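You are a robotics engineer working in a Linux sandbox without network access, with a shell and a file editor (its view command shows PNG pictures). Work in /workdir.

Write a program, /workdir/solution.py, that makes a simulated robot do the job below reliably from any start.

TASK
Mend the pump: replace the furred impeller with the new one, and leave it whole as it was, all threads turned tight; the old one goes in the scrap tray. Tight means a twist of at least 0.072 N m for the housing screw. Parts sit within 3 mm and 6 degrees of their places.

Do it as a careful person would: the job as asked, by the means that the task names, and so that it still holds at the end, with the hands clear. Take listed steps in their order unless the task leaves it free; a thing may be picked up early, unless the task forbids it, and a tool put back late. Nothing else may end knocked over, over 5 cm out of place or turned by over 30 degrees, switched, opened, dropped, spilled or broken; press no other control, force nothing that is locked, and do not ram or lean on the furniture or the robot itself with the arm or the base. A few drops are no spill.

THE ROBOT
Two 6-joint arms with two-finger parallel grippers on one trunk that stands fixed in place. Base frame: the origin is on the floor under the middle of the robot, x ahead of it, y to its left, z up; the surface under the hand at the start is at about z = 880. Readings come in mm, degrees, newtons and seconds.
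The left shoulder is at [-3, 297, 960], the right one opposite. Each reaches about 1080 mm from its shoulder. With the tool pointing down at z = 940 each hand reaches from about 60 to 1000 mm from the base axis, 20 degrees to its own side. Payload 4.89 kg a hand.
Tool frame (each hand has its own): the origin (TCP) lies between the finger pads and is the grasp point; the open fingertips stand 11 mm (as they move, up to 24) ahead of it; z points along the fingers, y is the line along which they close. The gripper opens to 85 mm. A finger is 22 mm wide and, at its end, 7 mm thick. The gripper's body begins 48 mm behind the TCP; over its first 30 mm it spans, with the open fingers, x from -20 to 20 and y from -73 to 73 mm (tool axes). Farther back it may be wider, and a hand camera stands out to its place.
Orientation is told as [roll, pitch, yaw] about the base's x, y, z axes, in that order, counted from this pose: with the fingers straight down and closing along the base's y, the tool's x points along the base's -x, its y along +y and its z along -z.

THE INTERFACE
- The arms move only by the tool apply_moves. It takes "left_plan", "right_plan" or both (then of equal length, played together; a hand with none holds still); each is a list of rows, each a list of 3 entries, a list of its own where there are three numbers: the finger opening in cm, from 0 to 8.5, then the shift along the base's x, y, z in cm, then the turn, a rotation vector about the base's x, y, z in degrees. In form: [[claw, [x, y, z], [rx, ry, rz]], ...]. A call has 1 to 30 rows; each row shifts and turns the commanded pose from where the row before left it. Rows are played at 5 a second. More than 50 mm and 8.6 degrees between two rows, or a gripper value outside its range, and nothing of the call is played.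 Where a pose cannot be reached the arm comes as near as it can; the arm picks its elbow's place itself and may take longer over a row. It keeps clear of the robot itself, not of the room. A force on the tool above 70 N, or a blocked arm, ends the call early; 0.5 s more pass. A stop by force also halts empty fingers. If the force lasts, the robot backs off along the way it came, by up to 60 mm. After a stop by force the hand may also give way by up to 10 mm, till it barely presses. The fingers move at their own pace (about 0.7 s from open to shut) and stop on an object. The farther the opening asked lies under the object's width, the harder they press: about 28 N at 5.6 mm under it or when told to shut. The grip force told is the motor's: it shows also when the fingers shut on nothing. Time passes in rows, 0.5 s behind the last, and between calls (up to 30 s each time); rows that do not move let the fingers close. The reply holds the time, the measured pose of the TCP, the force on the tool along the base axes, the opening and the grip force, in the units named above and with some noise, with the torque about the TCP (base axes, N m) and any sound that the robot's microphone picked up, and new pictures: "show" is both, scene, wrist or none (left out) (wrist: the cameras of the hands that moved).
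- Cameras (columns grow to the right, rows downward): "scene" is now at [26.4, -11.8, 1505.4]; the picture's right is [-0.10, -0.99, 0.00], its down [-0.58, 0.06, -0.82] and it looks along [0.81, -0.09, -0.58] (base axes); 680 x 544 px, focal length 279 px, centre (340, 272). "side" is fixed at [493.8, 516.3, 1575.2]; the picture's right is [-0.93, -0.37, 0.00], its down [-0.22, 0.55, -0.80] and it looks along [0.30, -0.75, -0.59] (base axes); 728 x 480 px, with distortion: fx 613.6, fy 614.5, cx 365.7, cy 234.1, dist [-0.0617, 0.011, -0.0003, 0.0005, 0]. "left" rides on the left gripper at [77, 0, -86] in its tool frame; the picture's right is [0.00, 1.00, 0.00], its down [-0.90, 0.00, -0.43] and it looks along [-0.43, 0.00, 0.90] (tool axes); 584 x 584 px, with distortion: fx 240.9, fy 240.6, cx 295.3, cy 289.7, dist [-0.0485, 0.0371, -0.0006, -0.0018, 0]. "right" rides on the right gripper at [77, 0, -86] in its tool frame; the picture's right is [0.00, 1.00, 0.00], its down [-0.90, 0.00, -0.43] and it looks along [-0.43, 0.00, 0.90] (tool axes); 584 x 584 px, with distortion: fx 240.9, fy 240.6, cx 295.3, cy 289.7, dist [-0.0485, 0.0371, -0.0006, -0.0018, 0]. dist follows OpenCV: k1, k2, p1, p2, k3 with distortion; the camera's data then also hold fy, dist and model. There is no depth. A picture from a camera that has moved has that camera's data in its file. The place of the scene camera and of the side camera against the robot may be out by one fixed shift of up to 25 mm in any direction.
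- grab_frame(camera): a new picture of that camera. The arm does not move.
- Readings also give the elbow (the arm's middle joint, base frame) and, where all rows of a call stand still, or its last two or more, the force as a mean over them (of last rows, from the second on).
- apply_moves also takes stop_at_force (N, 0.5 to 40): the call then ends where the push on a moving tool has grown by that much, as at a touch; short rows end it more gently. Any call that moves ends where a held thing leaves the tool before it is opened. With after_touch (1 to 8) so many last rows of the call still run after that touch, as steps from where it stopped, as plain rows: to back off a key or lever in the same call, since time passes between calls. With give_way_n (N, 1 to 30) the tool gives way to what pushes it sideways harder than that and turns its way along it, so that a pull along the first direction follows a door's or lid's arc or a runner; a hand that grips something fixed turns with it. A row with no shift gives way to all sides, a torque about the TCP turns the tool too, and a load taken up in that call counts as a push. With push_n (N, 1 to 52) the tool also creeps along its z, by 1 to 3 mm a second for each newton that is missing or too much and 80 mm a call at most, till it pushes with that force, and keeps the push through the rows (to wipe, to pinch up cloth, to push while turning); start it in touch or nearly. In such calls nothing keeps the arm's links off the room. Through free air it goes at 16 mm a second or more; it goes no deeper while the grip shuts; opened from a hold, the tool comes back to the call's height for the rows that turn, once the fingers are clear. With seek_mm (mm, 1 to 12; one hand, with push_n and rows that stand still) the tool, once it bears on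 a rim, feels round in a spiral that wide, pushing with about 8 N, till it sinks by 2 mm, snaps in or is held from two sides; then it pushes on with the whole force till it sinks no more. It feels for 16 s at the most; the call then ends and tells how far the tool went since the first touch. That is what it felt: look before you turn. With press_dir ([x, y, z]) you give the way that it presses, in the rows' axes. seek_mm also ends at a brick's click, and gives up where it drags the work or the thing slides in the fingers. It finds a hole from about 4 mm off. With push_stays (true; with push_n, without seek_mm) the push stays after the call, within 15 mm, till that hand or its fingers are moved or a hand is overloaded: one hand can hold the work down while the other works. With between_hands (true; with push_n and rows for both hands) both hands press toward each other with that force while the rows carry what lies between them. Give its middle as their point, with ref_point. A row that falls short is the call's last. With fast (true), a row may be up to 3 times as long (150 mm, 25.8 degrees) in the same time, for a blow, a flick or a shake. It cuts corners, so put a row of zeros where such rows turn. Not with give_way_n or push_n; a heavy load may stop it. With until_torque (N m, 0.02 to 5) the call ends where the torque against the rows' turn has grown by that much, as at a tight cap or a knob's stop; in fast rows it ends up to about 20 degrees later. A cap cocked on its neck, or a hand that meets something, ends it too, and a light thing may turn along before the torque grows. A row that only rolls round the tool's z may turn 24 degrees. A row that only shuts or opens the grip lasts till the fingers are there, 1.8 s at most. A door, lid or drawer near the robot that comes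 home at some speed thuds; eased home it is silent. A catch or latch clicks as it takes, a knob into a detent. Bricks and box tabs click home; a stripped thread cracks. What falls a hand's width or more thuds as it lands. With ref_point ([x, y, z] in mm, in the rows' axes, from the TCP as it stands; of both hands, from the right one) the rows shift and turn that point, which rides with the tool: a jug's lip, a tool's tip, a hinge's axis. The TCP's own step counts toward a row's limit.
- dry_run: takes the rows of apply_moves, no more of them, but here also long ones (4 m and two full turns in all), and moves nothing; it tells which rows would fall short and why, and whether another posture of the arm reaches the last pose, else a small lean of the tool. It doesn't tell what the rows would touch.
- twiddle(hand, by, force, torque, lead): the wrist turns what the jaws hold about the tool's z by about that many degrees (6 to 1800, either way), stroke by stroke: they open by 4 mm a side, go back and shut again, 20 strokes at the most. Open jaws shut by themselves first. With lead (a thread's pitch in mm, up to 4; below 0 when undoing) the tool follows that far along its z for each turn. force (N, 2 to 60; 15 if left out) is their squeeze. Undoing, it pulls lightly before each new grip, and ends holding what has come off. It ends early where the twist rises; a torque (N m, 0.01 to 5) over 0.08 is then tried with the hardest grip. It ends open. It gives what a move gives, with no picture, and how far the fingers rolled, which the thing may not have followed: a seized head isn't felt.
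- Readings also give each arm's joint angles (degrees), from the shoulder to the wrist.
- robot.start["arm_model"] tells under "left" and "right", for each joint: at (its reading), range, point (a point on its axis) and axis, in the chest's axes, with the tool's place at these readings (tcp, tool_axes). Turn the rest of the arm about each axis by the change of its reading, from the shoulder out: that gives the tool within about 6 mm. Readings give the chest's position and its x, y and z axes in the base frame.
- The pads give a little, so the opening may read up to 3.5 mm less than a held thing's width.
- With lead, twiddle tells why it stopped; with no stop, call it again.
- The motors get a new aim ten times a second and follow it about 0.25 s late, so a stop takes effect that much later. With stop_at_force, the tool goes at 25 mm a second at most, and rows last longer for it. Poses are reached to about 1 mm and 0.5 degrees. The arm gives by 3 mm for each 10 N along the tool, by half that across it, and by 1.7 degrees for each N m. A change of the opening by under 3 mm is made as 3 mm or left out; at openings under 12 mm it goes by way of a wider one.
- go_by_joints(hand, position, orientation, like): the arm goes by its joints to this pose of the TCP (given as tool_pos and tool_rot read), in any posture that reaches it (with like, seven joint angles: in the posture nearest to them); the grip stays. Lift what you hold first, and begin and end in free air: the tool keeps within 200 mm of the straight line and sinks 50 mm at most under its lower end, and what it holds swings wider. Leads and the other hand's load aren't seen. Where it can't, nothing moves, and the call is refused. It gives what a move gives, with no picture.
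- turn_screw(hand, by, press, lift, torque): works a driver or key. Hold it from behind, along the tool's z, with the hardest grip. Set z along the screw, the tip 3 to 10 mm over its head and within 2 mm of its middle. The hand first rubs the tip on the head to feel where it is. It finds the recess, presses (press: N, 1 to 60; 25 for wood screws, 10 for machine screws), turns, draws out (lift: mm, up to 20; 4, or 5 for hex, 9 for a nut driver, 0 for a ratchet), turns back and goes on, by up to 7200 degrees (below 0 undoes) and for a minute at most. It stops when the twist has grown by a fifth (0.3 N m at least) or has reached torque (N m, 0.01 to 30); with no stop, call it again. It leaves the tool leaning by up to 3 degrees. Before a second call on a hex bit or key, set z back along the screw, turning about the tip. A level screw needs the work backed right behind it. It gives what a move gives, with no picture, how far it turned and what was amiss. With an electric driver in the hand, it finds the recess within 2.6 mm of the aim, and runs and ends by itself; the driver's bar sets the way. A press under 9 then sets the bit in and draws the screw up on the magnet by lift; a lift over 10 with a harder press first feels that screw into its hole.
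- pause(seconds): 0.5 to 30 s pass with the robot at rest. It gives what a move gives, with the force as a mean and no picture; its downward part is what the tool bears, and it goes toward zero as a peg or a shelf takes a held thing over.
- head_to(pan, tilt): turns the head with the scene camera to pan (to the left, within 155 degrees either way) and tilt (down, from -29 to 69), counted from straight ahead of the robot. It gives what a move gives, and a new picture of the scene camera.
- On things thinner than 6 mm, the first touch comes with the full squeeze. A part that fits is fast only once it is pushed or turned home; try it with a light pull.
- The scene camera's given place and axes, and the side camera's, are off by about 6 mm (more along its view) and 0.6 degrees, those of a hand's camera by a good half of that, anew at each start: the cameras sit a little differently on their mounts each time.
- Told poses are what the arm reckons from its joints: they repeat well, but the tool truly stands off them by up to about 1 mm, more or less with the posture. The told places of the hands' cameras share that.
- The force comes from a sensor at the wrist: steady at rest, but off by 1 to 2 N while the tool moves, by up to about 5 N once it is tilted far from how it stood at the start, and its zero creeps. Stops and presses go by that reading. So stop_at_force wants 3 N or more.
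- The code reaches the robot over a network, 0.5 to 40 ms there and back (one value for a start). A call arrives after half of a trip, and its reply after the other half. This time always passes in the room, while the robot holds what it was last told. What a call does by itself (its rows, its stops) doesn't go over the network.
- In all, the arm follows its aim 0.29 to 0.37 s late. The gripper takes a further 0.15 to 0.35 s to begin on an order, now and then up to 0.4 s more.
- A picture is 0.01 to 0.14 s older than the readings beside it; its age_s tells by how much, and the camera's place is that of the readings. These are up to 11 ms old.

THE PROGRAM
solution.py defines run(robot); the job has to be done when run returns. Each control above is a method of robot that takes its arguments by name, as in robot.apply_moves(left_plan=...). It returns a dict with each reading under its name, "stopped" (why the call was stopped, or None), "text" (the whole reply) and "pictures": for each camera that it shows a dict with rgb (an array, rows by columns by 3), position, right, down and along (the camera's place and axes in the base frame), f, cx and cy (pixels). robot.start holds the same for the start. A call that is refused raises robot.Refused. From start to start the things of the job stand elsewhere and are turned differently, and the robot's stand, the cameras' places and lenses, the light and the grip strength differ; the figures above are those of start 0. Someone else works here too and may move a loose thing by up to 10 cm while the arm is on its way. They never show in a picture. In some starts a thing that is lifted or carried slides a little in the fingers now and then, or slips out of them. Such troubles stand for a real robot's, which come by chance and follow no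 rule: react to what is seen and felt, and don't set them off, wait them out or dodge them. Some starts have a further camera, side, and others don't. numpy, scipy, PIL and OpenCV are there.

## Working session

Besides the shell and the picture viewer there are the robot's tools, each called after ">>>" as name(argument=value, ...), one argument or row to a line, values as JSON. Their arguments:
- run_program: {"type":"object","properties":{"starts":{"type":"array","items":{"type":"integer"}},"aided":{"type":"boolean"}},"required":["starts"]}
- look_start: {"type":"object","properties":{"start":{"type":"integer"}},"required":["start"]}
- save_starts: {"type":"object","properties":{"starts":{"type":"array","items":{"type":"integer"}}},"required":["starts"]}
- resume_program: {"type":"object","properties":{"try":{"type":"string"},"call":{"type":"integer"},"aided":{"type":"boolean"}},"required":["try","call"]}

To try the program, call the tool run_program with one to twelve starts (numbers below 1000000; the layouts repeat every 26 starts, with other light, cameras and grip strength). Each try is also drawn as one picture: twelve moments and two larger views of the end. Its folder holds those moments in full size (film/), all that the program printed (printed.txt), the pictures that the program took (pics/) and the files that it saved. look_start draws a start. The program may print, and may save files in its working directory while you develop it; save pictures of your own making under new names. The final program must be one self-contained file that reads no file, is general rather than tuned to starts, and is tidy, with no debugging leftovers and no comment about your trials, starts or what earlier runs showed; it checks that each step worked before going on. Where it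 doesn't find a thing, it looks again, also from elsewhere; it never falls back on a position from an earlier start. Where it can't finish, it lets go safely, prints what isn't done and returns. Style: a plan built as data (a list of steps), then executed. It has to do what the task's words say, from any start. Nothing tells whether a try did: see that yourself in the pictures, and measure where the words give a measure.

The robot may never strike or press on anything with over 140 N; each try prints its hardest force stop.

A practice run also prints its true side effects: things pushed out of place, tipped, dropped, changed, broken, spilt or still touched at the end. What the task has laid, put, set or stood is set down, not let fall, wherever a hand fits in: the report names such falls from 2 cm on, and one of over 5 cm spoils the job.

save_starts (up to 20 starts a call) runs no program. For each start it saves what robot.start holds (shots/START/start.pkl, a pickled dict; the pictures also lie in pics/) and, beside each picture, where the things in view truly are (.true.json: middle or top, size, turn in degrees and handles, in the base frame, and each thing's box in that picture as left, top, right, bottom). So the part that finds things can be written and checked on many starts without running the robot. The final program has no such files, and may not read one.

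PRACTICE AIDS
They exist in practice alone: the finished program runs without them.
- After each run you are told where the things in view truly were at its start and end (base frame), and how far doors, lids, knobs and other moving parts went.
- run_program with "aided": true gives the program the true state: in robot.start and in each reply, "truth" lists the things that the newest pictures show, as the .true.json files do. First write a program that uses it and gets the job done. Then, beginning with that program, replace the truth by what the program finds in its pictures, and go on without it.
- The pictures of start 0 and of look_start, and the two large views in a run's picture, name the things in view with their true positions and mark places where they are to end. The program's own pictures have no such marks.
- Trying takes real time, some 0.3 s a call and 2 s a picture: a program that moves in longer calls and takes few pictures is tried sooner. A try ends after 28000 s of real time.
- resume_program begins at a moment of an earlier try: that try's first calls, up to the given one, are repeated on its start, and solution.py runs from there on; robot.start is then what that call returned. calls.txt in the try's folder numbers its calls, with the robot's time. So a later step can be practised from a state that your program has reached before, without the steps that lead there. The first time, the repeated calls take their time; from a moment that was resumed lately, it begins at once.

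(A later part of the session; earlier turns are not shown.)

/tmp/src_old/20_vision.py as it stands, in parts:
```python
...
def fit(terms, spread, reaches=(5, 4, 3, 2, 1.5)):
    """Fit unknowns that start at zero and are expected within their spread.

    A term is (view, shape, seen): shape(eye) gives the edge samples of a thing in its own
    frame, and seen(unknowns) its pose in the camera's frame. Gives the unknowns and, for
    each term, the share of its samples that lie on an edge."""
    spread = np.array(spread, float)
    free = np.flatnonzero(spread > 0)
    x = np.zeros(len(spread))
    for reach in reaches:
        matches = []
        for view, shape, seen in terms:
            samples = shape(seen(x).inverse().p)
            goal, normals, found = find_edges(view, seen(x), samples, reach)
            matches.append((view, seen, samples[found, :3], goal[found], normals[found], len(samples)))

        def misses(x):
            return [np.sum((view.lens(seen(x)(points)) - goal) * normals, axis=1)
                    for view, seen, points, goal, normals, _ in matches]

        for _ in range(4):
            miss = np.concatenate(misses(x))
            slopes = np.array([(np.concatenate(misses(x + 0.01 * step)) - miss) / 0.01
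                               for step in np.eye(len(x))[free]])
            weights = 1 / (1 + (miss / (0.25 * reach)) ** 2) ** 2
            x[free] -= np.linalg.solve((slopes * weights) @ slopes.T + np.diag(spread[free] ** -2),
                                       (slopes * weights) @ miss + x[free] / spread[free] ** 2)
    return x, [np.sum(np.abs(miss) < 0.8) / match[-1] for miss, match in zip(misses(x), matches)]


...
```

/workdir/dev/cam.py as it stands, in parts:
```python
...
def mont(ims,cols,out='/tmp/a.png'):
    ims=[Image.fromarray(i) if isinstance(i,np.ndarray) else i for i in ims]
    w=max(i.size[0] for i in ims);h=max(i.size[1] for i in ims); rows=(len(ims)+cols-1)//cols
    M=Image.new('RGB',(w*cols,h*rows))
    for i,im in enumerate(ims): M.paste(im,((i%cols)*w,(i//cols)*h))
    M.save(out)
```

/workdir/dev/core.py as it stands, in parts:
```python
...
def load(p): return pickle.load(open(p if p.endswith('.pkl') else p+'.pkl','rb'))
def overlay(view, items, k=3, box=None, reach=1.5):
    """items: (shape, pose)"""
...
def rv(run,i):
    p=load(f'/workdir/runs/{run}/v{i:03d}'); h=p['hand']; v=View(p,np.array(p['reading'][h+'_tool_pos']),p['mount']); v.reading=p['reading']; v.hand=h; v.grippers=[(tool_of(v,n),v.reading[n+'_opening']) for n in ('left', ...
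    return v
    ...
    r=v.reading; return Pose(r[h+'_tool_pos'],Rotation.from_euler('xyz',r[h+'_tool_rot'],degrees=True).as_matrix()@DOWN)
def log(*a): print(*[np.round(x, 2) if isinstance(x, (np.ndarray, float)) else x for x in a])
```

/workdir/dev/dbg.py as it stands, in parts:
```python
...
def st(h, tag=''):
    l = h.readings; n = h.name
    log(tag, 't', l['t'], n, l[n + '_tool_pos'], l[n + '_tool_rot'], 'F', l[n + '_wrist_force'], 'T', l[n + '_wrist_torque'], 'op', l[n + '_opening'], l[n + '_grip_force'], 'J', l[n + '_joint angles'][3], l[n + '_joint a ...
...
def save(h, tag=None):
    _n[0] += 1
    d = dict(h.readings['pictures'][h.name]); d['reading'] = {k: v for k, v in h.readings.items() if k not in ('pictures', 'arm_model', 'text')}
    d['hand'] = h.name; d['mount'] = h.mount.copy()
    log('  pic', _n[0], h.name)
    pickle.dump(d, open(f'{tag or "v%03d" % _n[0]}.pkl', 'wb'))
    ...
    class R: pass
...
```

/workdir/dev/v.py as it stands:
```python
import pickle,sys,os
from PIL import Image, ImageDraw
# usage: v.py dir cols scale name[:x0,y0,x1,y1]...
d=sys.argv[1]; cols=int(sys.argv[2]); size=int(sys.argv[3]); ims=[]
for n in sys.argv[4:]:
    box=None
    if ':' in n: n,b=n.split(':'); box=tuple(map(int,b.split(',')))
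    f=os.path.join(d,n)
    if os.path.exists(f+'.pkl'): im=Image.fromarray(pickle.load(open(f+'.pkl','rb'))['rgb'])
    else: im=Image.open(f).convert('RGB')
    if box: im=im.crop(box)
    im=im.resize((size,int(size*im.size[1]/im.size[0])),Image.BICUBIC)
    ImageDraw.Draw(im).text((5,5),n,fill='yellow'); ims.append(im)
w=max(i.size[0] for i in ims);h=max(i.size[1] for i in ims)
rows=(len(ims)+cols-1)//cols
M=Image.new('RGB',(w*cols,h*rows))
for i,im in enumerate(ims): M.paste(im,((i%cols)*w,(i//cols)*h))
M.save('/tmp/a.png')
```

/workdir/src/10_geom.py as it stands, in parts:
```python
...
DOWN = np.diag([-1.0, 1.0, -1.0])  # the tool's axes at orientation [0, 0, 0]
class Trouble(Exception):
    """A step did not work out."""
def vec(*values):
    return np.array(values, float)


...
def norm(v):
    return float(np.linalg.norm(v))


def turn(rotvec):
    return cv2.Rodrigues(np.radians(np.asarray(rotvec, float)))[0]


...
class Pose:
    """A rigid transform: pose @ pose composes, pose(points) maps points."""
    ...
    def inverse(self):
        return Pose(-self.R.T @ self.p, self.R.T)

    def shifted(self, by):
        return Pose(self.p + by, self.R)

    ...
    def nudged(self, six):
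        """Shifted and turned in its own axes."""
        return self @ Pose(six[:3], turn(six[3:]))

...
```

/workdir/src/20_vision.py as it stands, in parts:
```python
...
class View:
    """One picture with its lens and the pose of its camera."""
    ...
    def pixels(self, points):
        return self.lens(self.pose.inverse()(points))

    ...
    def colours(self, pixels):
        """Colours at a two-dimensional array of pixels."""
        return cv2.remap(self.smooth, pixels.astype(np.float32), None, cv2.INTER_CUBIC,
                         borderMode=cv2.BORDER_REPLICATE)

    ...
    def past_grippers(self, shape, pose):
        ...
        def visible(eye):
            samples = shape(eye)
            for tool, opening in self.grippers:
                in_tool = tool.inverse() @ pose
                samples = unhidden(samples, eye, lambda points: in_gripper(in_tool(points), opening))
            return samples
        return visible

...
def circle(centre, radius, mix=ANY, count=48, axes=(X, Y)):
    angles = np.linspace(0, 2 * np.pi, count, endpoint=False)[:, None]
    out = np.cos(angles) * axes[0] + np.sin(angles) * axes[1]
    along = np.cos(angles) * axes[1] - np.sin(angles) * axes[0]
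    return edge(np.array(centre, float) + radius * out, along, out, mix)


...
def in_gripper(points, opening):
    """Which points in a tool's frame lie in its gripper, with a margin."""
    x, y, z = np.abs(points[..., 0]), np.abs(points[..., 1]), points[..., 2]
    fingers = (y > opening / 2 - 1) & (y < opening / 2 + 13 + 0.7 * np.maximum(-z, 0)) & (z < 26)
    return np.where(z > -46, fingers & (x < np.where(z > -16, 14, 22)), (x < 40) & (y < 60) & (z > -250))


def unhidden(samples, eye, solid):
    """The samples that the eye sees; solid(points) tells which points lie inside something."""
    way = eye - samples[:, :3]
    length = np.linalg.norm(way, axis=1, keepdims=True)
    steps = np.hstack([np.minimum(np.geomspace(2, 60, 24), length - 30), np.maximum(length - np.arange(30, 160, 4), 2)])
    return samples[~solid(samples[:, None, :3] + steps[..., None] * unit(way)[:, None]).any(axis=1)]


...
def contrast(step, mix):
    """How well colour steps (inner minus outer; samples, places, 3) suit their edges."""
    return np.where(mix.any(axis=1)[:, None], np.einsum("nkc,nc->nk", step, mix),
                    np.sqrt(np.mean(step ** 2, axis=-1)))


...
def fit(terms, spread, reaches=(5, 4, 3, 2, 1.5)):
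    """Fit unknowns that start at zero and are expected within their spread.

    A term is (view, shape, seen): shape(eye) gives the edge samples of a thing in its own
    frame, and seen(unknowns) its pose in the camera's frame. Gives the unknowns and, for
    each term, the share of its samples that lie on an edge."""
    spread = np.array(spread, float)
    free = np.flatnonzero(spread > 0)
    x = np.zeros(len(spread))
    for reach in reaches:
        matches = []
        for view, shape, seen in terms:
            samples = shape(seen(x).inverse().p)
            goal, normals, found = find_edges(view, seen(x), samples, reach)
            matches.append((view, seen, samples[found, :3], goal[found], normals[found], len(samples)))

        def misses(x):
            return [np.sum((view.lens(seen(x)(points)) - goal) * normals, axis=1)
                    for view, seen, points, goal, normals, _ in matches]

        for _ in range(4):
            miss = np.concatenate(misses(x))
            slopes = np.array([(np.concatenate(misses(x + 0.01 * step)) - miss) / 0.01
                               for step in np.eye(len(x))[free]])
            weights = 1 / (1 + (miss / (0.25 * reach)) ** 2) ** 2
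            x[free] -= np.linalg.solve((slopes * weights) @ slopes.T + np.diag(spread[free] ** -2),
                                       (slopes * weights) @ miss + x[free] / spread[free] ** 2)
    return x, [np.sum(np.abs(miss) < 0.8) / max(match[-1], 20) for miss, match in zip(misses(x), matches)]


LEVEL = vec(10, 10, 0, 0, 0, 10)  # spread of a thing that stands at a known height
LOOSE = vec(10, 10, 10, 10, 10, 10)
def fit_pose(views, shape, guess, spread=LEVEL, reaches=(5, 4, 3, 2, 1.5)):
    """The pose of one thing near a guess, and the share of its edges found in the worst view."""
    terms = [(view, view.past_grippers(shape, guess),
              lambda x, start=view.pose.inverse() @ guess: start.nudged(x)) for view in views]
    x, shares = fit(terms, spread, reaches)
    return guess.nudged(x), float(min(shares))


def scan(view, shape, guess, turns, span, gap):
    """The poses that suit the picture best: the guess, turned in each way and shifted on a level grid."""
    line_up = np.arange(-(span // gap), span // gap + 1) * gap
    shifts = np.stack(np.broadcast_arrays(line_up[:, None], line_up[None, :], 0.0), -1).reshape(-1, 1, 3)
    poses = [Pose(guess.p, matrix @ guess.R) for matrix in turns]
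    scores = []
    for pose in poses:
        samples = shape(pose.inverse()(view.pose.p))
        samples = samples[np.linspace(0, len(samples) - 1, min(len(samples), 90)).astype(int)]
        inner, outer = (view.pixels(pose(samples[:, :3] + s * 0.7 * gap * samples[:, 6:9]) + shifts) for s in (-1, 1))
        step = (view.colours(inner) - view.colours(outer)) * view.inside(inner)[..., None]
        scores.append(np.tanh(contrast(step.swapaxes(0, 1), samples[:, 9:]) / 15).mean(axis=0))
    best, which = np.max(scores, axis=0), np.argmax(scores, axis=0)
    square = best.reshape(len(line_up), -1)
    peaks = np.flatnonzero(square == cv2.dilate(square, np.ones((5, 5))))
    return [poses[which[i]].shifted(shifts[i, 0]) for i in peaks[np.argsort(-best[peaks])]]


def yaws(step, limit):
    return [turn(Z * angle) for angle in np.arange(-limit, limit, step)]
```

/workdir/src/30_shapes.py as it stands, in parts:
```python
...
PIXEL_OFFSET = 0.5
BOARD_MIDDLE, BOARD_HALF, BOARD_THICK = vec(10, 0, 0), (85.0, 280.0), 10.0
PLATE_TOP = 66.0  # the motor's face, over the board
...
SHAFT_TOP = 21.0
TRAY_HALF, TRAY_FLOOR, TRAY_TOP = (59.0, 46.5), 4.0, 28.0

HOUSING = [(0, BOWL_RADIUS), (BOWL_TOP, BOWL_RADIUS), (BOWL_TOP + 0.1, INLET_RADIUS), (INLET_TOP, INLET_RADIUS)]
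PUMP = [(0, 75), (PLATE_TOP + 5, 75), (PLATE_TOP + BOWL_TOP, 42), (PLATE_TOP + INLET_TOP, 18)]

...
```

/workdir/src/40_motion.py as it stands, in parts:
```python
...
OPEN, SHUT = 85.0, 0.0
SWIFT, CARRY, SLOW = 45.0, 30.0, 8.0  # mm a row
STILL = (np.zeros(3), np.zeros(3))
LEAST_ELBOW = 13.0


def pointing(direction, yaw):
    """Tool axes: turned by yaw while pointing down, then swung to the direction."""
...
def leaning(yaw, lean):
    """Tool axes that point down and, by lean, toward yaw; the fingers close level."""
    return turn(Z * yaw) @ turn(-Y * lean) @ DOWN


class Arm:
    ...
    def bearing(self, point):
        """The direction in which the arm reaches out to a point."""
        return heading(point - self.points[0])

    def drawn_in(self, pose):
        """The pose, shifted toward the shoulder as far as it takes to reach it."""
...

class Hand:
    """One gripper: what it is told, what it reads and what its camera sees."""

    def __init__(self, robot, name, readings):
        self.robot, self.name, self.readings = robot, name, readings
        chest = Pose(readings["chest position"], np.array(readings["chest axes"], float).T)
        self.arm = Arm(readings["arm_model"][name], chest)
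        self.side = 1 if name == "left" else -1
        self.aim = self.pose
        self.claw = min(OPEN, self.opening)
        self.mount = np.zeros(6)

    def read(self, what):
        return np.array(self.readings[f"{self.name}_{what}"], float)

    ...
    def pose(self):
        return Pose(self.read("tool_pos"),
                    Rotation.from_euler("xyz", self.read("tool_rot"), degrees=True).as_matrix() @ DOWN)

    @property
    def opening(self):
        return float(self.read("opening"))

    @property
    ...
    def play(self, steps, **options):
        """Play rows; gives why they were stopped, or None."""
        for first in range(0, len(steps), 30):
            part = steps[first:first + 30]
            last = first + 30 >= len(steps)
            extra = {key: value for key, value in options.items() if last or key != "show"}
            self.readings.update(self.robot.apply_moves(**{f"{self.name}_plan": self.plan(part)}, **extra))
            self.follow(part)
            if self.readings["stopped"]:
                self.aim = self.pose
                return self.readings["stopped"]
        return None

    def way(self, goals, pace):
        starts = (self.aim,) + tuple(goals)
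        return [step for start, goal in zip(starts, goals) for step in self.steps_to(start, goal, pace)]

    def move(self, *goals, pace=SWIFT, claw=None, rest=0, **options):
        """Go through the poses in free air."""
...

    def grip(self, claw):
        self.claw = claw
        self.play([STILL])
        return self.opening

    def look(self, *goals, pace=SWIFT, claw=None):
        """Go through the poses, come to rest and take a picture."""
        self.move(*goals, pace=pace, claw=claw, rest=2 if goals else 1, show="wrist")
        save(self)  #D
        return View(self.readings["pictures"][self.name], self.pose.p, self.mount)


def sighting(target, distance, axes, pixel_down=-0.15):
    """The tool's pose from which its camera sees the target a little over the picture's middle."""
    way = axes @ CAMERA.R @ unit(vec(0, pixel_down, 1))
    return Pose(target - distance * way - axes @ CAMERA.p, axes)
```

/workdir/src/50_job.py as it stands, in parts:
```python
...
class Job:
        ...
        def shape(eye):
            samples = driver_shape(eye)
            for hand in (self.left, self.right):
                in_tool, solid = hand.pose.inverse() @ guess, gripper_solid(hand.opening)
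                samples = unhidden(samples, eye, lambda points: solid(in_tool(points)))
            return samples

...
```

View /tmp/a.png

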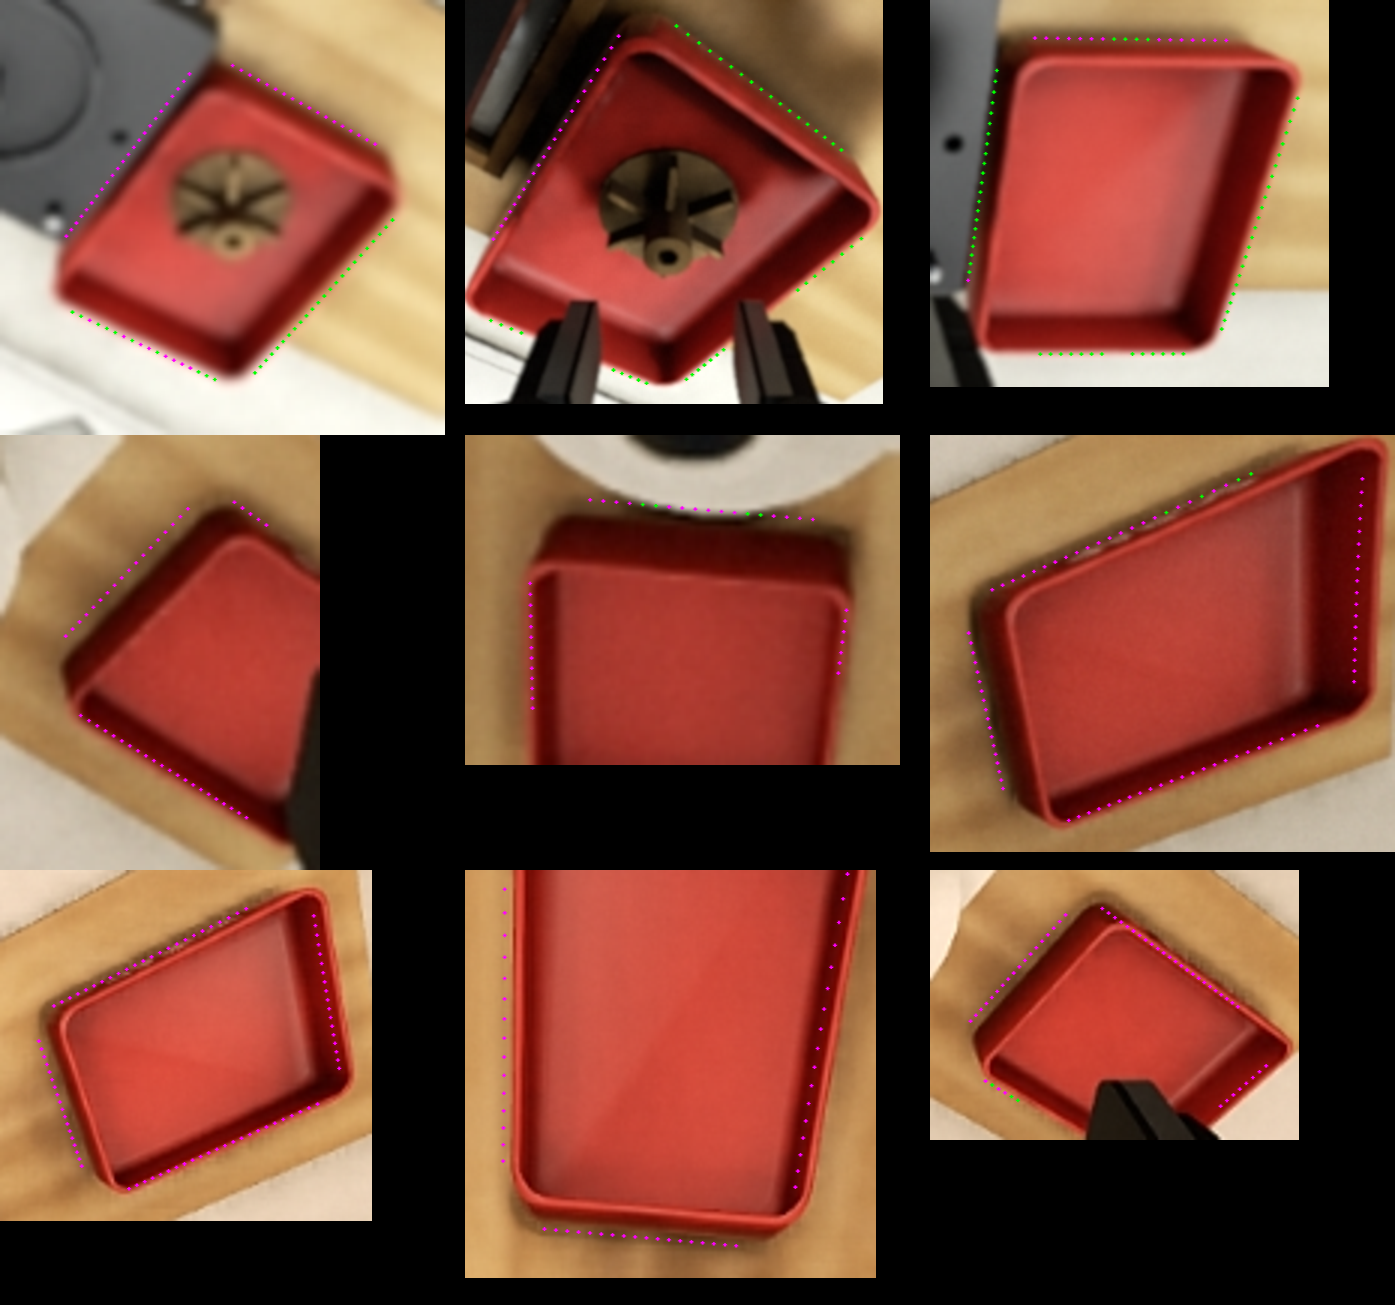

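```bash
cd /workdir; python3 - <<'E'
s=open('src/30_shapes.py').read()
s=s.replace("TRAY_HALF, TRAY_FLOOR, TRAY_TOP = (59.0, 46.5), 4.0, 28.0","TRAY_HALF, TRAY_FLOOR, TRAY_TOP = (58.0, 45.5), 4.0, 28.0")
s+='''class Thing:
    """Something to look for. It looks the same when turned by its fold."""

    def __init__(self, name, shape, fold, radius, height, tips=None, width=None):
        self.name, self.shape, self.fold, self.radius, self.height = name, shape, fold, radius, height
        self.tips, self.width = tips, width  # how high the fingertips grip it, and how wide it is there
        self.pose = None  # where it was last seen

    def detect(self, view, span):
        """Its best pose in a picture, within the span of where it was, and the share of edges found."""
        level = Pose(self.pose.p)
        turns = yaws(8, self.fold / 2) if self.fold > 60 else [np.eye(3)]
        found = []
        for guess in scan(view, self.shape, level, turns, span, 3.0)[:4]:
            if self.fold <= 60:
                tilts = [np.eye(3)] + [turn(matrix @ X * 18) for matrix in yaws(45, 180)]
                guess = scan(view, self.shape, guess, [a @ b for a in tilts for b in yaws(7.5, self.fold / 2)], 6, 1.5)[0]
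            found.append(fit_pose([view], self.shape, guess, vec(10, 10, 0.5, 10, 10, 10)))
        return max(found, key=lambda each: each[1])


'''
open('src/30_shapes.py','w').write(s)
E
cat > /tmp/t.py <<'E'
import sys,time; sys.path.insert(0,'dev')
from core import *
def cal(run,i):
    v=rv(run,i)
    for k in range(7,20):
        p=load(f'runs/{run}/v{k:03d}')
        if p['hand']==v.hand: v.pose=v.told.nudged(p['mount']); return v
new=Thing('new',impeller_shape,60,25,27); tray=Thing('tray',tray_shape,180,70,28); hs=Thing('h',housing_shape,360,75,84); stn=Thing('s',strainer_shape,45,30,50); old=Thing('old',old_impeller_shape,60,25,27)
ims=[]
for run,P in (('015_start1',(795,30)),('015_start4',(845,-120)),('015_start22',(745,80))):
    for i in range(1,7):
        v=cal(run,i); P3=vec(*P,890); out=[]
        for th,off in ((new,(-20,-130,0)),(tray,(10,190,0))):
            th.pose=Pose(P3+off); t=time.time(); p,s=th.detect(v,110); out+=[p.p-P3,round(p.yaw),round(p.tilt),s,round(time.time()-t,1),'|']
            if th is new and run[-1]=='1': ims.append(overlay(v,[(th.shape,p)],400))
        log(run,i,*out)
v=rv('017_start9',21)
for th,z in ((new,890),(tray,890),(hs,880),(stn,880),(old,894)):
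    th.pose=Pose((720,-20,z)); t=time.time(); p,s=th.detect(v,250); log(th.name,p.p,p.yaw,p.tilt,s,time.time()-t)
mont(ims,3)
E
python3 /tmp/t.py
```

```text
Traceback (most recent call last):
  File "/tmp/t.py", line 14, in <module>
    th.pose=Pose(P3+off); t=time.time(); p,s=th.detect(v,110); out+=[p.p-P3,round(p.yaw),round(p.tilt),s,round(time.time()-t,1),'|']
                                             ~~~~~~~~~^^^^^^^
  File "/workdir/src/30_shapes.py", line 121, in detect
    found.append(fit_pose([view], self.shape, guess, vec(10, 10, 0.5, 10, 10, 10)))
                 ~~~~~~~~^^^^^^^^^^^^^^^^^^^^^^^^^^^^^^^^^^^^^^^^^^^^^^^^^^^^^^^^^
  File "/workdir/src/20_vision.py", line 224, in fit_pose
    x, shares = fit(terms, spread, reaches)
                ~~~^^^^^^^^^^^^^^^^^^^^^^^^
  File "/workdir/src/20_vision.py", line 199, in fit
    goal, normals, found = find_edges(view, seen(x), samples, reach)
                           ~~~~~~~~~~^^^^^^^^^^^^^^^^^^^^^^^^^^^^^^^
  File "/workdir/src/20_vision.py", line 173, in find_edges
    profile = (view.colours(strip - sideways) + view.colours(strip) + view.colours(strip + sideways)) / 3
               ~~~~~~~~~~~~^^^^^^^^^^^^^^^^^^
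  File "/workdir/src/20_vision.py", line 51, in colours
    return cv2.remap(self.smooth, pixels.astype(np.float32), None, cv2.INTER_CUBIC,
           ~~~~~~~~~^^^^^^^^^^^^^^^^^^^^^^^^^^^^^^^^^^^^^^^^^^^^^^^^^^^^^^^^^^^^^^^
cv2.error: OpenCV(4.12.0) /io/opencv/modules/imgproc/src/imgwarp.cpp:1703: error: (-215:Assertion failed) !_map1.empty() in function 'remap'
```

View /tmp/a.png

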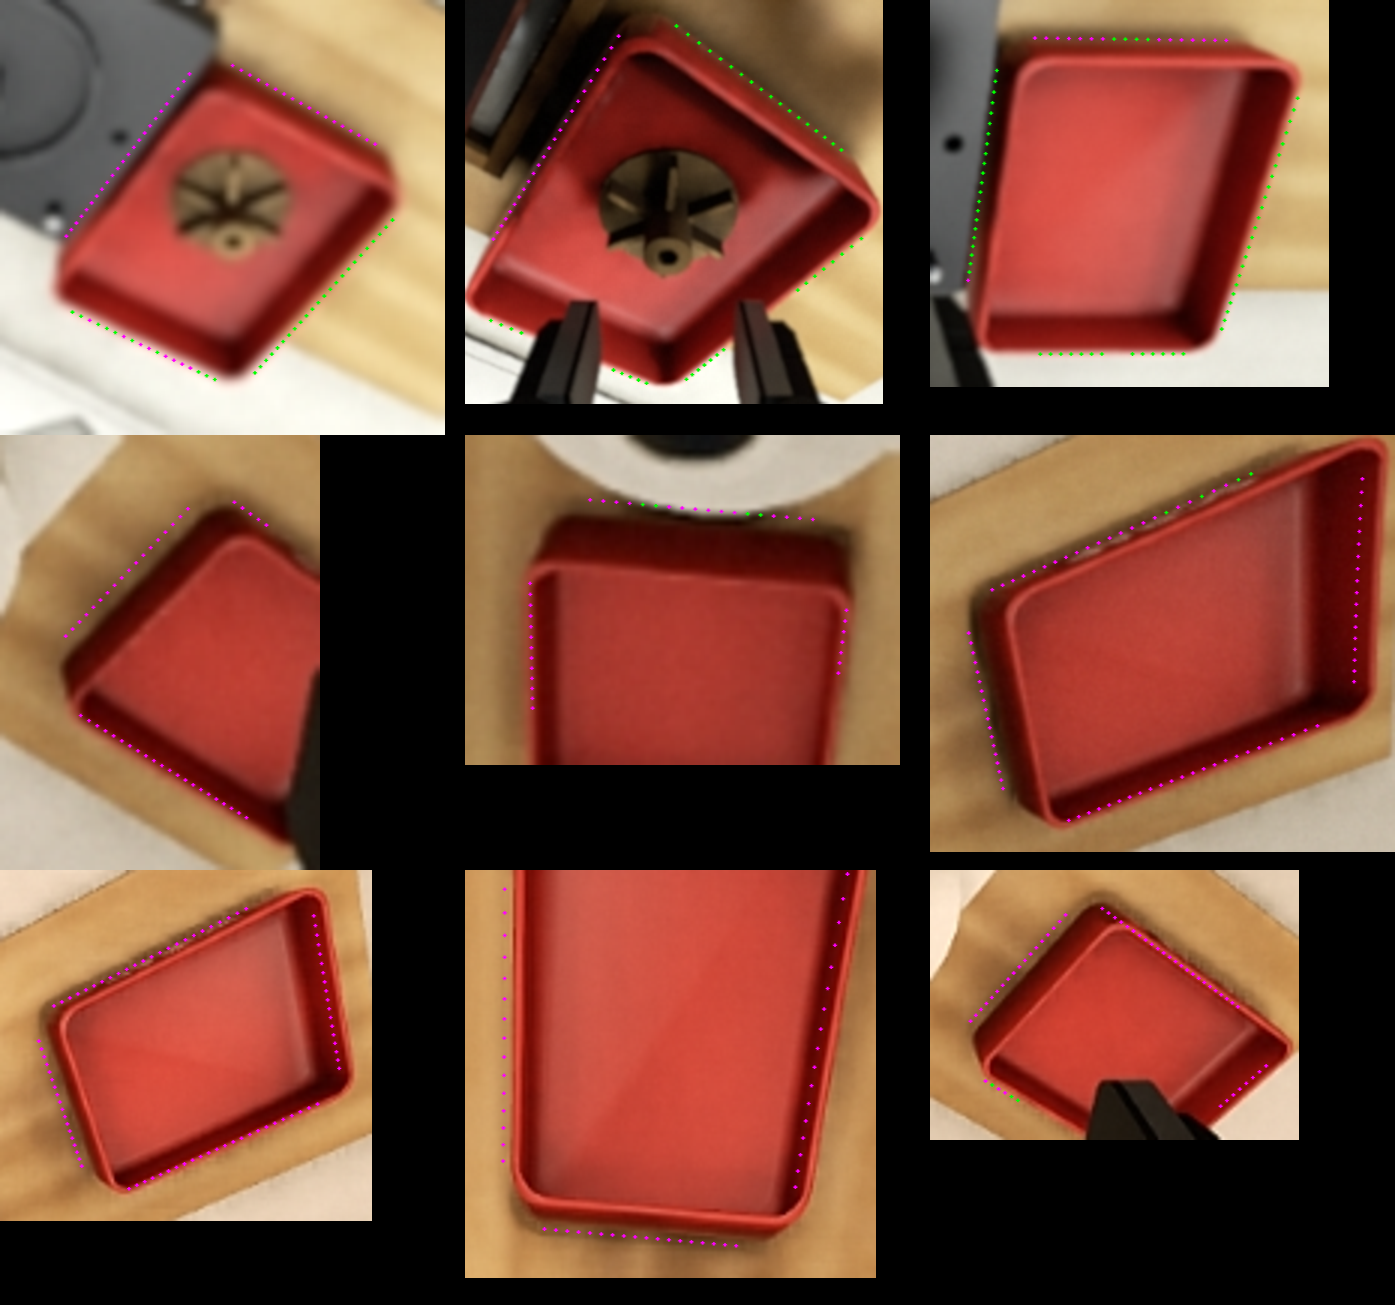

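```bash
cd /workdir; python3 - <<'E'
s=open('src/20_vision.py').read()
s=s.replace('''            samples = shape(eye)
            for tool, opening in self.grippers:
                in_tool = tool.inverse() @ pose
                samples = unhidden(samples, eye, lambda points: in_gripper(in_tool(points), opening))
            return samples
''','''            samples = whole = shape(eye)
            for tool, opening in self.grippers:
                in_tool = tool.inverse() @ pose
                samples = unhidden(samples, eye, lambda points: in_gripper(in_tool(points), opening))
            return samples if len(samples) > len(whole) / 4 else whole
''')
s=s.replace("/ max(match[-1], 20) for","/ match[-1] for")
open('src/20_vision.py','w').write(s)
E
python3 /tmp/t.py
```

```text
015_start1 1 [-8.1570e+01 -1.4404e+02 -4.0000e-02] 6 19 0.95 1.0 | [ 1.1140e+01  1.9185e+02 -2.0000e-02] -90 2 0.68 2.2 |
015_start1 2 [ -80.66 -144.07    0.2 ] 6 19 0.93 0.9 | [1.9790e+01 1.9828e+02 1.0000e-02] 1 10 0.72 2.2 |
015_start1 3 [-8.1150e+01 -1.4321e+02  1.0000e-01] 7 19 0.8 1.0 | [ 1.0860e+01  1.9001e+02 -2.0000e-02] -89 2 0.79 2.2 |
015_start1 4 [-8.1430e+01 -1.4361e+02  1.0000e-02] 7 19 0.85 0.9 | [1.0900e+01 1.9115e+02 4.0000e-02] -88 6 0.9 2.1 |
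015_start1 5 [ -80.93 -142.99    0.16] 6 20 0.81 0.9 | [-25.02 119.18  -0.  ] -90 0 0.46 2.2 |
015_start1 6 [ 6.087e+01 -3.865e+01 -1.000e-02] -7 5 0.23 1.0 | [9.8100e+00 1.9063e+02 1.0000e-02] -90 1 0.86 2.2 |
015_start4 1 [-6.8530e+01 -1.1835e+02 -1.0000e-02] 20 1 0.72 1.0 | [1.1060e+01 1.9173e+02 2.0000e-02] -86 5 0.57 2.2 |
015_start4 2 [ -68.57 -118.63   -0.  ] 20 1 0.77 0.9 | [ 1.1610e+01  1.8801e+02 -2.0000e-02] -90 6 0.73 2.2 |
015_start4 3 [ -69.47 -118.87    0.  ] 18 0 0.84 0.9 | [ 1.028e+01  1.913e+02 -1.000e-02] -90 1 0.79 2.1 |
015_start4 4 [-6.9060e+01 -1.1922e+02 -2.0000e-02] 18 0 0.92 0.9 | [ 13.65 191.04  -0.  ] -90 1 0.95 2.0 |
015_start4 5 [-6.9150e+01 -1.1923e+02 -7.0000e-02] 18 0 0.94 0.9 | [2.0190e+01 1.9937e+02 2.0000e-02] 0 10 0.7 2.0 |
015_start4 6 [-6.8950e+01 -1.1923e+02 -3.0000e-02] 18 0 0.89 0.9 | [ 1.1630e+01  1.9306e+02 -1.0000e-02] -91 6 0.87 2.1 |
015_start22 1 [-1.9430e+01 -1.2935e+02 -1.0000e-02] 0 0 0.94 0.9 | [ 1.2220e+01  1.9392e+02 -2.0000e-02] -90 2 0.77 2.1 |
015_start22 2 [ -19.78 -129.59   -0.  ] 0 0 0.99 0.9 | [ 1.2420e+01  1.9997e+02 -2.0000e-02] -92 9 0.68 2.0 |
015_start22 3 [ -19.58 -129.37   -0.  ] 0 0 0.9 0.9 | [ 1.1870e+01  1.9861e+02 -3.0000e-02] -90 1 0.95 2.1 |
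015_start22 4 [-1.9700e+01 -1.3055e+02 -1.0000e-02] 0 0 0.91 0.9 | [1.1040e+01 1.9129e+02 7.0000e-02] -89 1 0.84 2.0 |
015_start22 5 [-1.9850e+01 -1.3025e+02 -1.0000e-02] 0 0 0.85 0.9 | [-23.27 119.16  -0.  ] -90 0 0.46 2.3 |
015_start22 6 [-1.977e+01 -1.303e+02 -4.000e-02] 0 0 0.97 1.0 | [  9.29 191.01   0.  ] -90 1 0.87 2.2 |
new [ 774.32 -150.38  890.  ] -0.15 0.9 0.81 1.67
tray [841.04 106.   889.97] -1.9 4.07 0.79 12.13
h [624.06   9.8  879.87] 0.09 0.99 0.78 26.01
s [ 629.33 -130.59  880.03] -0.45 0.72 0.8 1.26
old [833.79 101.98 893.99] 1.25 1.02 0.8 1.39
```

View /tmp/a.png

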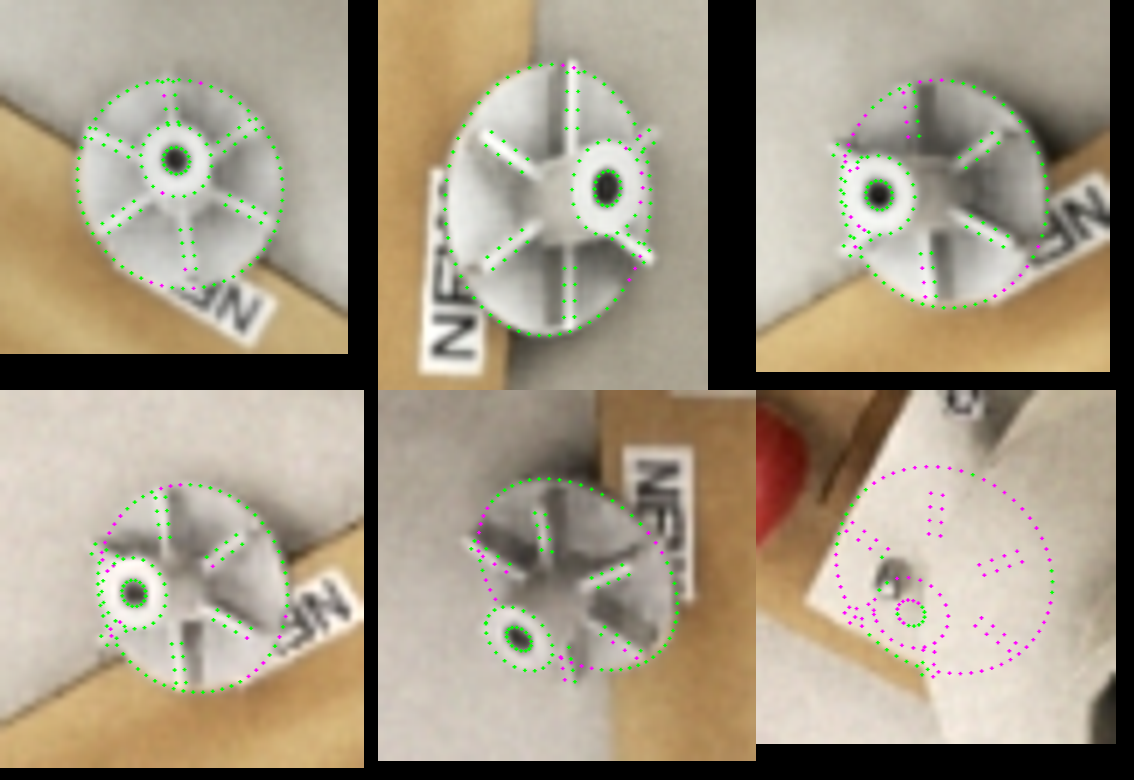

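```bash
cd /workdir; python3 dev/v.py runs/015_start1 2 600 v005 v006
```

```text
(no output)
```

View /tmp/a.png

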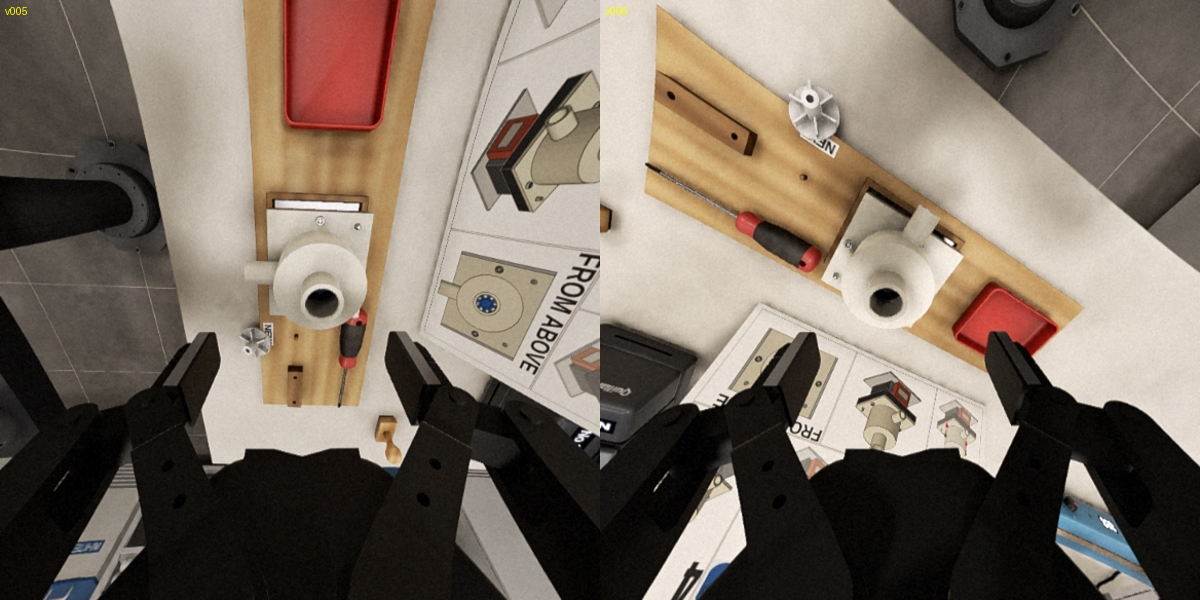

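```bash
cd /workdir; python3 - <<'E'
s=open('src/30_shapes.py').read()
s=s[:s.index('class Thing')]+'''class Thing:
    """Something to look for, which looks the same when turned by its fold."""

    def __init__(self, name, shape, fold, radius, height, tips=None, width=None):
        self.name, self.shape, self.fold, self.radius, self.height = name, shape, fold, radius, height
        self.tips, self.width = tips, width  # how high the fingertips grip it, and how wide it is there
        self.pose = None  # where it was last seen

    def detect(self, view, span):
        """Its best pose in a picture, within the span of where it was, and the share of edges found."""
        small = self.radius < 40  # it may lie tilted over an edge
        tilts = [np.eye(3)] + [turn(matrix @ X * 19) for matrix in yaws(45, 180) if small]
        turns = [tilt @ matrix for tilt in tilts for matrix in yaws(15 if small else 7.5, self.fold / 2)]
        spread = vec(10, 10, 0.5, 10, 10, 10) if small else LEVEL
        guesses = scan(view, self.shape, Pose(self.pose.p), turns, span, 2.5 if small else 4.0)[:6]
        return max((fit_pose([view], self.shape, guess, spread) for guess in guesses), key=lambda found: found[1])


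'''
open('src/30_shapes.py','w').write(s)
s=open('src/20_vision.py').read()
s=s.replace('''        scores.append(np.tanh(contrast(step.swapaxes(0, 1), samples[:, 9:]) / 15).mean(axis=0))
''','''        scores.append(np.tanh(contrast(step, samples[:, 9:]) / 15).mean(axis=0))
''')
s=s.replace("-1).reshape(-1, 1, 3)\n","-1).reshape(-1, 3)\n")
s=s.replace('''        inner, outer = (view.pixels(pose(samples[:, :3] + s * 0.7 * gap * samples[:, 6:9]) + shifts) for s in (-1, 1))
''','''        inner, outer = (view.pixels(pose(samples[:, None, :3] + s * 0.6 * gap * samples[:, None, 6:9]) + shifts)
                        for s in (-1, 1))
''').replace("shifts[i, 0]","shifts[i]")
open('src/20_vision.py','w').write(s)
E
sed -i 's/^def log(\*a): print/np.set_printoptions(suppress=True,linewidth=200)\ndef log(*a): print/' dev/core.py; sed -i '2i np.set_printoptions(suppress=True, linewidth=200)' dev/dbg.py; sed -i 's/th.detect(v,250)/th.detect(v,200)/' /tmp/t.py; python3 /tmp/t.py; nproc
```

```text
015_start1 1 [ -81.51 -144.11   -0.54] 6 19 0.94 5.5 | [ 10.39 190.77   0.  ] -90 0 1.0 1.3 |
015_start1 2 [ -80.58 -144.01    0.58] 6 19 0.92 5.5 | [  9.4  189.11   0.  ] -93 0 0.91 1.4 |
015_start1 3 [ -81.18 -143.01    0.43] 7 19 0.79 5.3 | [ 30.31 196.63   0.  ] -90 0 0.68 1.2 |
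015_start1 4 [ -81.51 -143.47    0.33] 6 19 0.86 5.0 | [ 11.24 191.19   0.  ] -90 0 0.77 1.1 |
015_start1 5 [ -80.89 -142.69    0.53] 6 20 0.81 5.3 | [-24.92 119.34   0.  ] -90 0 0.46 1.2 |
015_start1 6 [ -81.39 -143.74    0.34] 6 19 0.89 5.6 | [  9.83 190.29   0.  ] -90 0 0.85 1.4 |
015_start4 1 [ -68.51 -118.44   -0.01] 20 1 0.72 5.6 | [ 11.22 187.99   0.  ] -90 0 0.56 1.3 |
015_start4 2 [ -68.81 -118.15   -0.01] 19 1 0.78 5.8 | [ 11.37 188.13   0.  ] -90 0 0.56 1.3 |
015_start4 3 [ -69.45 -118.88    0.  ] 18 0 0.85 5.6 | [ 10.25 191.48   0.  ] -90 0 0.64 1.2 |
015_start4 4 [ -69.06 -119.22   -0.02] 18 0 0.92 5.4 | [ 13.63 190.73   0.  ] -90 0 0.9 1.2 |
015_start4 5 [ -69.15 -119.23   -0.07] 18 0 0.94 5.3 | [ 20.32 193.69   0.  ] 0 0 0.79 1.2 |
015_start4 6 [ -68.95 -119.23   -0.03] 18 0 0.89 5.2 | [ 11.59 189.56   0.  ] -90 0 0.78 1.3 |
015_start22 1 [ -19.43 -129.35   -0.01] 0 0 0.94 5.1 | [ 12.13 193.07   0.  ] -90 0 0.98 1.1 |
015_start22 2 [ -19.78 -129.59   -0.  ] 0 0 0.99 5.5 | [-14.08 196.17   0.  ] -1 0 0.62 1.2 |
015_start22 3 [ -19.58 -129.37   -0.  ] 0 0 0.9 6.1 | [ 11.81 198.19   0.  ] -90 0 0.87 1.4 |
015_start22 4 [ -19.7  -130.55   -0.01] 0 0 0.91 6.1 | [ 10.74 191.23   0.  ] -90 0 0.71 1.3 |
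015_start22 5 [ -19.84 -130.24   -0.01] 0 0 0.85 5.9 | [-23.35 119.07   0.  ] -90 0 0.46 1.4 |
015_start22 6 [ -19.77 -130.3    -0.04] 0 0 0.97 6.2 | [-28.11 191.35   0.  ] -90 0 0.86 1.4 |
new [ 774.32 -150.39  890.  ] -0.16 0.88 0.81 19.24
tray [842.48 102.97 890.  ] -0.62 0.0 0.57 4.14
h [624.09   9.03 880.  ] -0.11 0.0 0.84 9.31
s [ 629.39 -130.56  880.02] -0.61 0.69 0.81 14.09
old [ 772.37 -149.7   893.97] -0.16 0.61 0.8 17.58
2
```

```bash
cd /workdir; python3 - <<'E'
s=open('src/30_shapes.py').read()
s=s[:s.index('class Thing')]+'''class Thing:
    """Something to look for, which looks the same when turned by its fold."""

    def __init__(self, name, shape, fold, profile, tips=None, width=None, hue=(0.0, 1.0)):
        self.name, self.shape, self.fold, self.profile = name, shape, fold, profile
        self.radius, self.height = max(radius for _, radius in profile), profile[-1][0]
        self.tips, self.width = tips, width  # how high the fingertips grip it, and how wide it is there
        self.hue = hue  # the range of blue / (red + blue) on its top
        self.pose = None  # where it was last seen

    def fit(self, views, guess, spread=LOOSE):
        """Its pose near a guess, and the share of its edges that were found."""
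        pose, share = fit_pose(views, self.shape, guess, spread)
        top = views[-1].pixels(pose(circle(self.height * Z, 5.5, count=12)[None, :, :3]))
        red, _, blue = views[-1].colours(top)[0].mean(axis=0) + 1
        return pose, share * (self.hue[0] <= blue / (red + blue) <= self.hue[1])

    def detect(self, view, span):
        """Its best fit in a picture, within the span of where it was."""
        small = self.radius < 35  # so it may lie tilted over an edge
        tilts = [np.eye(3)] + [turn(matrix @ X * 19) for matrix in yaws(45, 180) if small]
        turns = [tilt @ matrix for tilt in tilts for matrix in yaws(15 if small else 7.5, self.fold / 2)]
        guesses = scan(view, self.shape, Pose(self.pose.p), turns, span, 2.5 if small else 4.0)[:6]
        spread = vec(10, 10, 1, 10, 10, 10) if small else vec(10, 10, 0.5, 0.2, 0.2, 10)
        return max((self.fit([view], guess, spread) for guess in guesses), key=lambda found: found[1])

    def hull(self):
        """Points round it, in the base frame."""
        return self.pose(np.vstack([circle(z * Z, radius)[:, :3] for z, radius in self.profile]))


'''
s=s.replace('''PUMP = [''','''STRAINER = [(0, 30), (33, 30), (33.1, 8), (50, 8)]
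IMPELLER = [(0, 25), (12, 25), (12.1, 8), (27, 8)]
TRAY = [(0, 50), (TRAY_TOP, 50)]
PUMP = [''')
s=s.replace('''BOARD_MIDDLE, BOARD_HALF, BOARD_THICK''','''TABLE_TOP = 880.0
BOARD_MIDDLE, BOARD_HALF, BOARD_THICK''',1)
open('src/30_shapes.py','w').write(s)

s=open('src/40_motion.py').read()
s=s.replace('''class Hand:
''','''def gripper(readings, name):
    """The pose and the opening of a gripper."""
    axes = Rotation.from_euler("xyz", readings[f"{name}_tool_rot"], degrees=True).as_matrix() @ DOWN
    return Pose(readings[f"{name}_tool_pos"], axes), float(readings[f"{name}_opening"])


class Hand:
''')
s=s.replace('''        self.mount = np.zeros(6)

''','''        self.mount = np.zeros(6)  # how its camera sits off the told place
        self.load = self.held = None  # the thing that it holds, and that thing's pose in the tool's frame

''')
s=s.replace('''        return Pose(self.read("tool_pos"),
                    Rotation.from_euler("xyz", self.read("tool_rot"), degrees=True).as_matrix() @ DOWN)
''','''        return gripper(self.readings, self.name)[0]
''')
s=s.replace('''        return float(self.read("opening"))
''','''        return gripper(self.readings, self.name)[1]
''')
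s=s.replace('''            if self.readings["stopped"]:
                self.aim = self.pose
                return self.readings["stopped"]
        return None
''','''            if self.readings["stopped"]:
                self.aim = self.pose
                log('   STOP', self.name, self.readings['t'], self.readings['stopped'][:150])  #D
            if self.load and self.opening < LEAST_WIDTH:
                raise Trouble(f"the {self.load.name} has slipped out of the {self.name} hand")
            if self.readings["stopped"]:
                return self.readings["stopped"]
        return None
''')
s=s.replace("LEAST_ELBOW = 13.0\n","LEAST_ELBOW = 13.0\nLEAST_WIDTH = 11.0  # of anything that is held\nFINGERTIPS = 23.0  # ahead of the TCP, when nearly shut\n")
s=s.replace('''        self.move(*goals, pace=pace, claw=claw, rest=2 if goals else 1, show="wrist")
        save(self)  #D
        return View(self.readings["pictures"][self.name], self.pose.p, self.mount)
''','''        self.move(*goals, pace=pace, claw=claw, rest=2 if goals else 1, show="wrist")
        return self.view()

    def view(self):
        save(self)  #D
        return View(self.readings["pictures"][self.name], self.pose.p, self.mount,
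                    [gripper(self.readings, name) for name in ("left", "right")])
''')
s=s.replace('''    def grip(self, claw):
        self.claw = claw
        self.play([STILL])
        return self.opening
''','''    def grip(self, width):
        """Shut the fingers on something about that wide."""
        self.claw = SHUT
        self.play([STILL])
        self.play([STILL])
        st(self, 'grip')  #D
        if abs(self.opening - width) > 4.0:
            raise Trouble(f"the {self.name} hand has not got hold")

    def release(self, claw):
        self.load, self.claw = None, claw
        self.play([STILL])
        if self.opening < claw - 6:
            self.play([STILL] * 3)
''')
s=s.replace('''def sighting(''','''def backed(pose, distance):
    return pose.shifted(-distance * pose.R[:, 2])


def sighting(''')
open('src/40_motion.py','w').write(s)
E
rm src/50_job.py
cat > src/50_bench.py <<'E'
# ---------------------------------------------------------------------------
# The bench: where things are, and ways between them
# ---------------------------------------------------------------------------

SEEN = 0.5  # the share of a thing's edges that must be found


class Bench:
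    """The main hand does the work; the helper holds the screwdriver meanwhile."""

    def __init__(self, robot):
        self.robot = robot
        self.readings = dict(robot.start)
        self.left, self.right = (Hand(robot, name, self.readings) for name in ("left", "right"))
        self.main, self.helper = self.right, self.left
        self.board = self.pump = None
        self.housing = Thing("housing", housing_shape, 360, HOUSING, 62.5, 32)
        self.strainer = Thing("strainer", strainer_shape, 45, STRAINER, 35.5, 16)
        self.old = Thing("furred impeller", old_impeller_shape, 60, IMPELLER, 14.5, 16, (0.0, 0.41))
        self.new = Thing("new impeller", impeller_shape, 60, IMPELLER, 14.5, 16, (0.41, 0.6))
        self.tray = Thing("scrap tray", tray_shape, 180, TRAY, hue=(0.0, 0.4))

    def other(self, hand):
        return self.left if hand is self.right else self.right

    def standing(self):
        """The things that have a known place."""
        things = (self.housing, self.strainer, self.old, self.new, self.tray)
        return [thing for thing in things if thing.pose and thing is not self.main.load]

    def way_over(self, hand, goal):
        """Poses that lead the hand, with the part it holds, up over everything, across and down to a goal."""
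        top = max([self.pump.p[2] + SHAFT_TOP] + [thing.pose.p[2] + thing.height for thing in self.standing()])
        hanging = hand.load.tips + 8 if isinstance(hand.load, Thing) else 0
        height = top + 14 + hanging + FINGERTIPS
        return [hand.arm.drawn_in(pose.shifted(Z * (height - pose.p[2])))
                for pose in (hand.aim, goal) if pose.p[2] < height] + [goal]

    def park(self, hand):
        place = Pose((610, 370 * hand.side, 1170), DOWN)
        if norm(hand.aim.p - place.p) > 3:
            hand.move(*(self.way_over(hand, place) if self.pump else [place]), pace=CARRY if hand.load else SWIFT)

    def look_at(self, hand, target, distance, yaw, claw=OPEN):
        """A picture from above; yaw counts from the way that the arm reaches out."""
        pose = sighting(target, distance, leaning(hand.arm.bearing(target) + yaw, 8))
        over = self.way_over(hand, pose)[-2:][0] if self.way_over(hand, pose)[:-1] else pose
        pose.p[2] = max(pose.p[2], self.way_over(hand, pose.shifted(-Z * 1000))[-2].p[2])
        return hand.look(*self.way_over(hand, hand.arm.drawn_in(pose)), claw=claw)
E
echo
```

```text
(no output)
```

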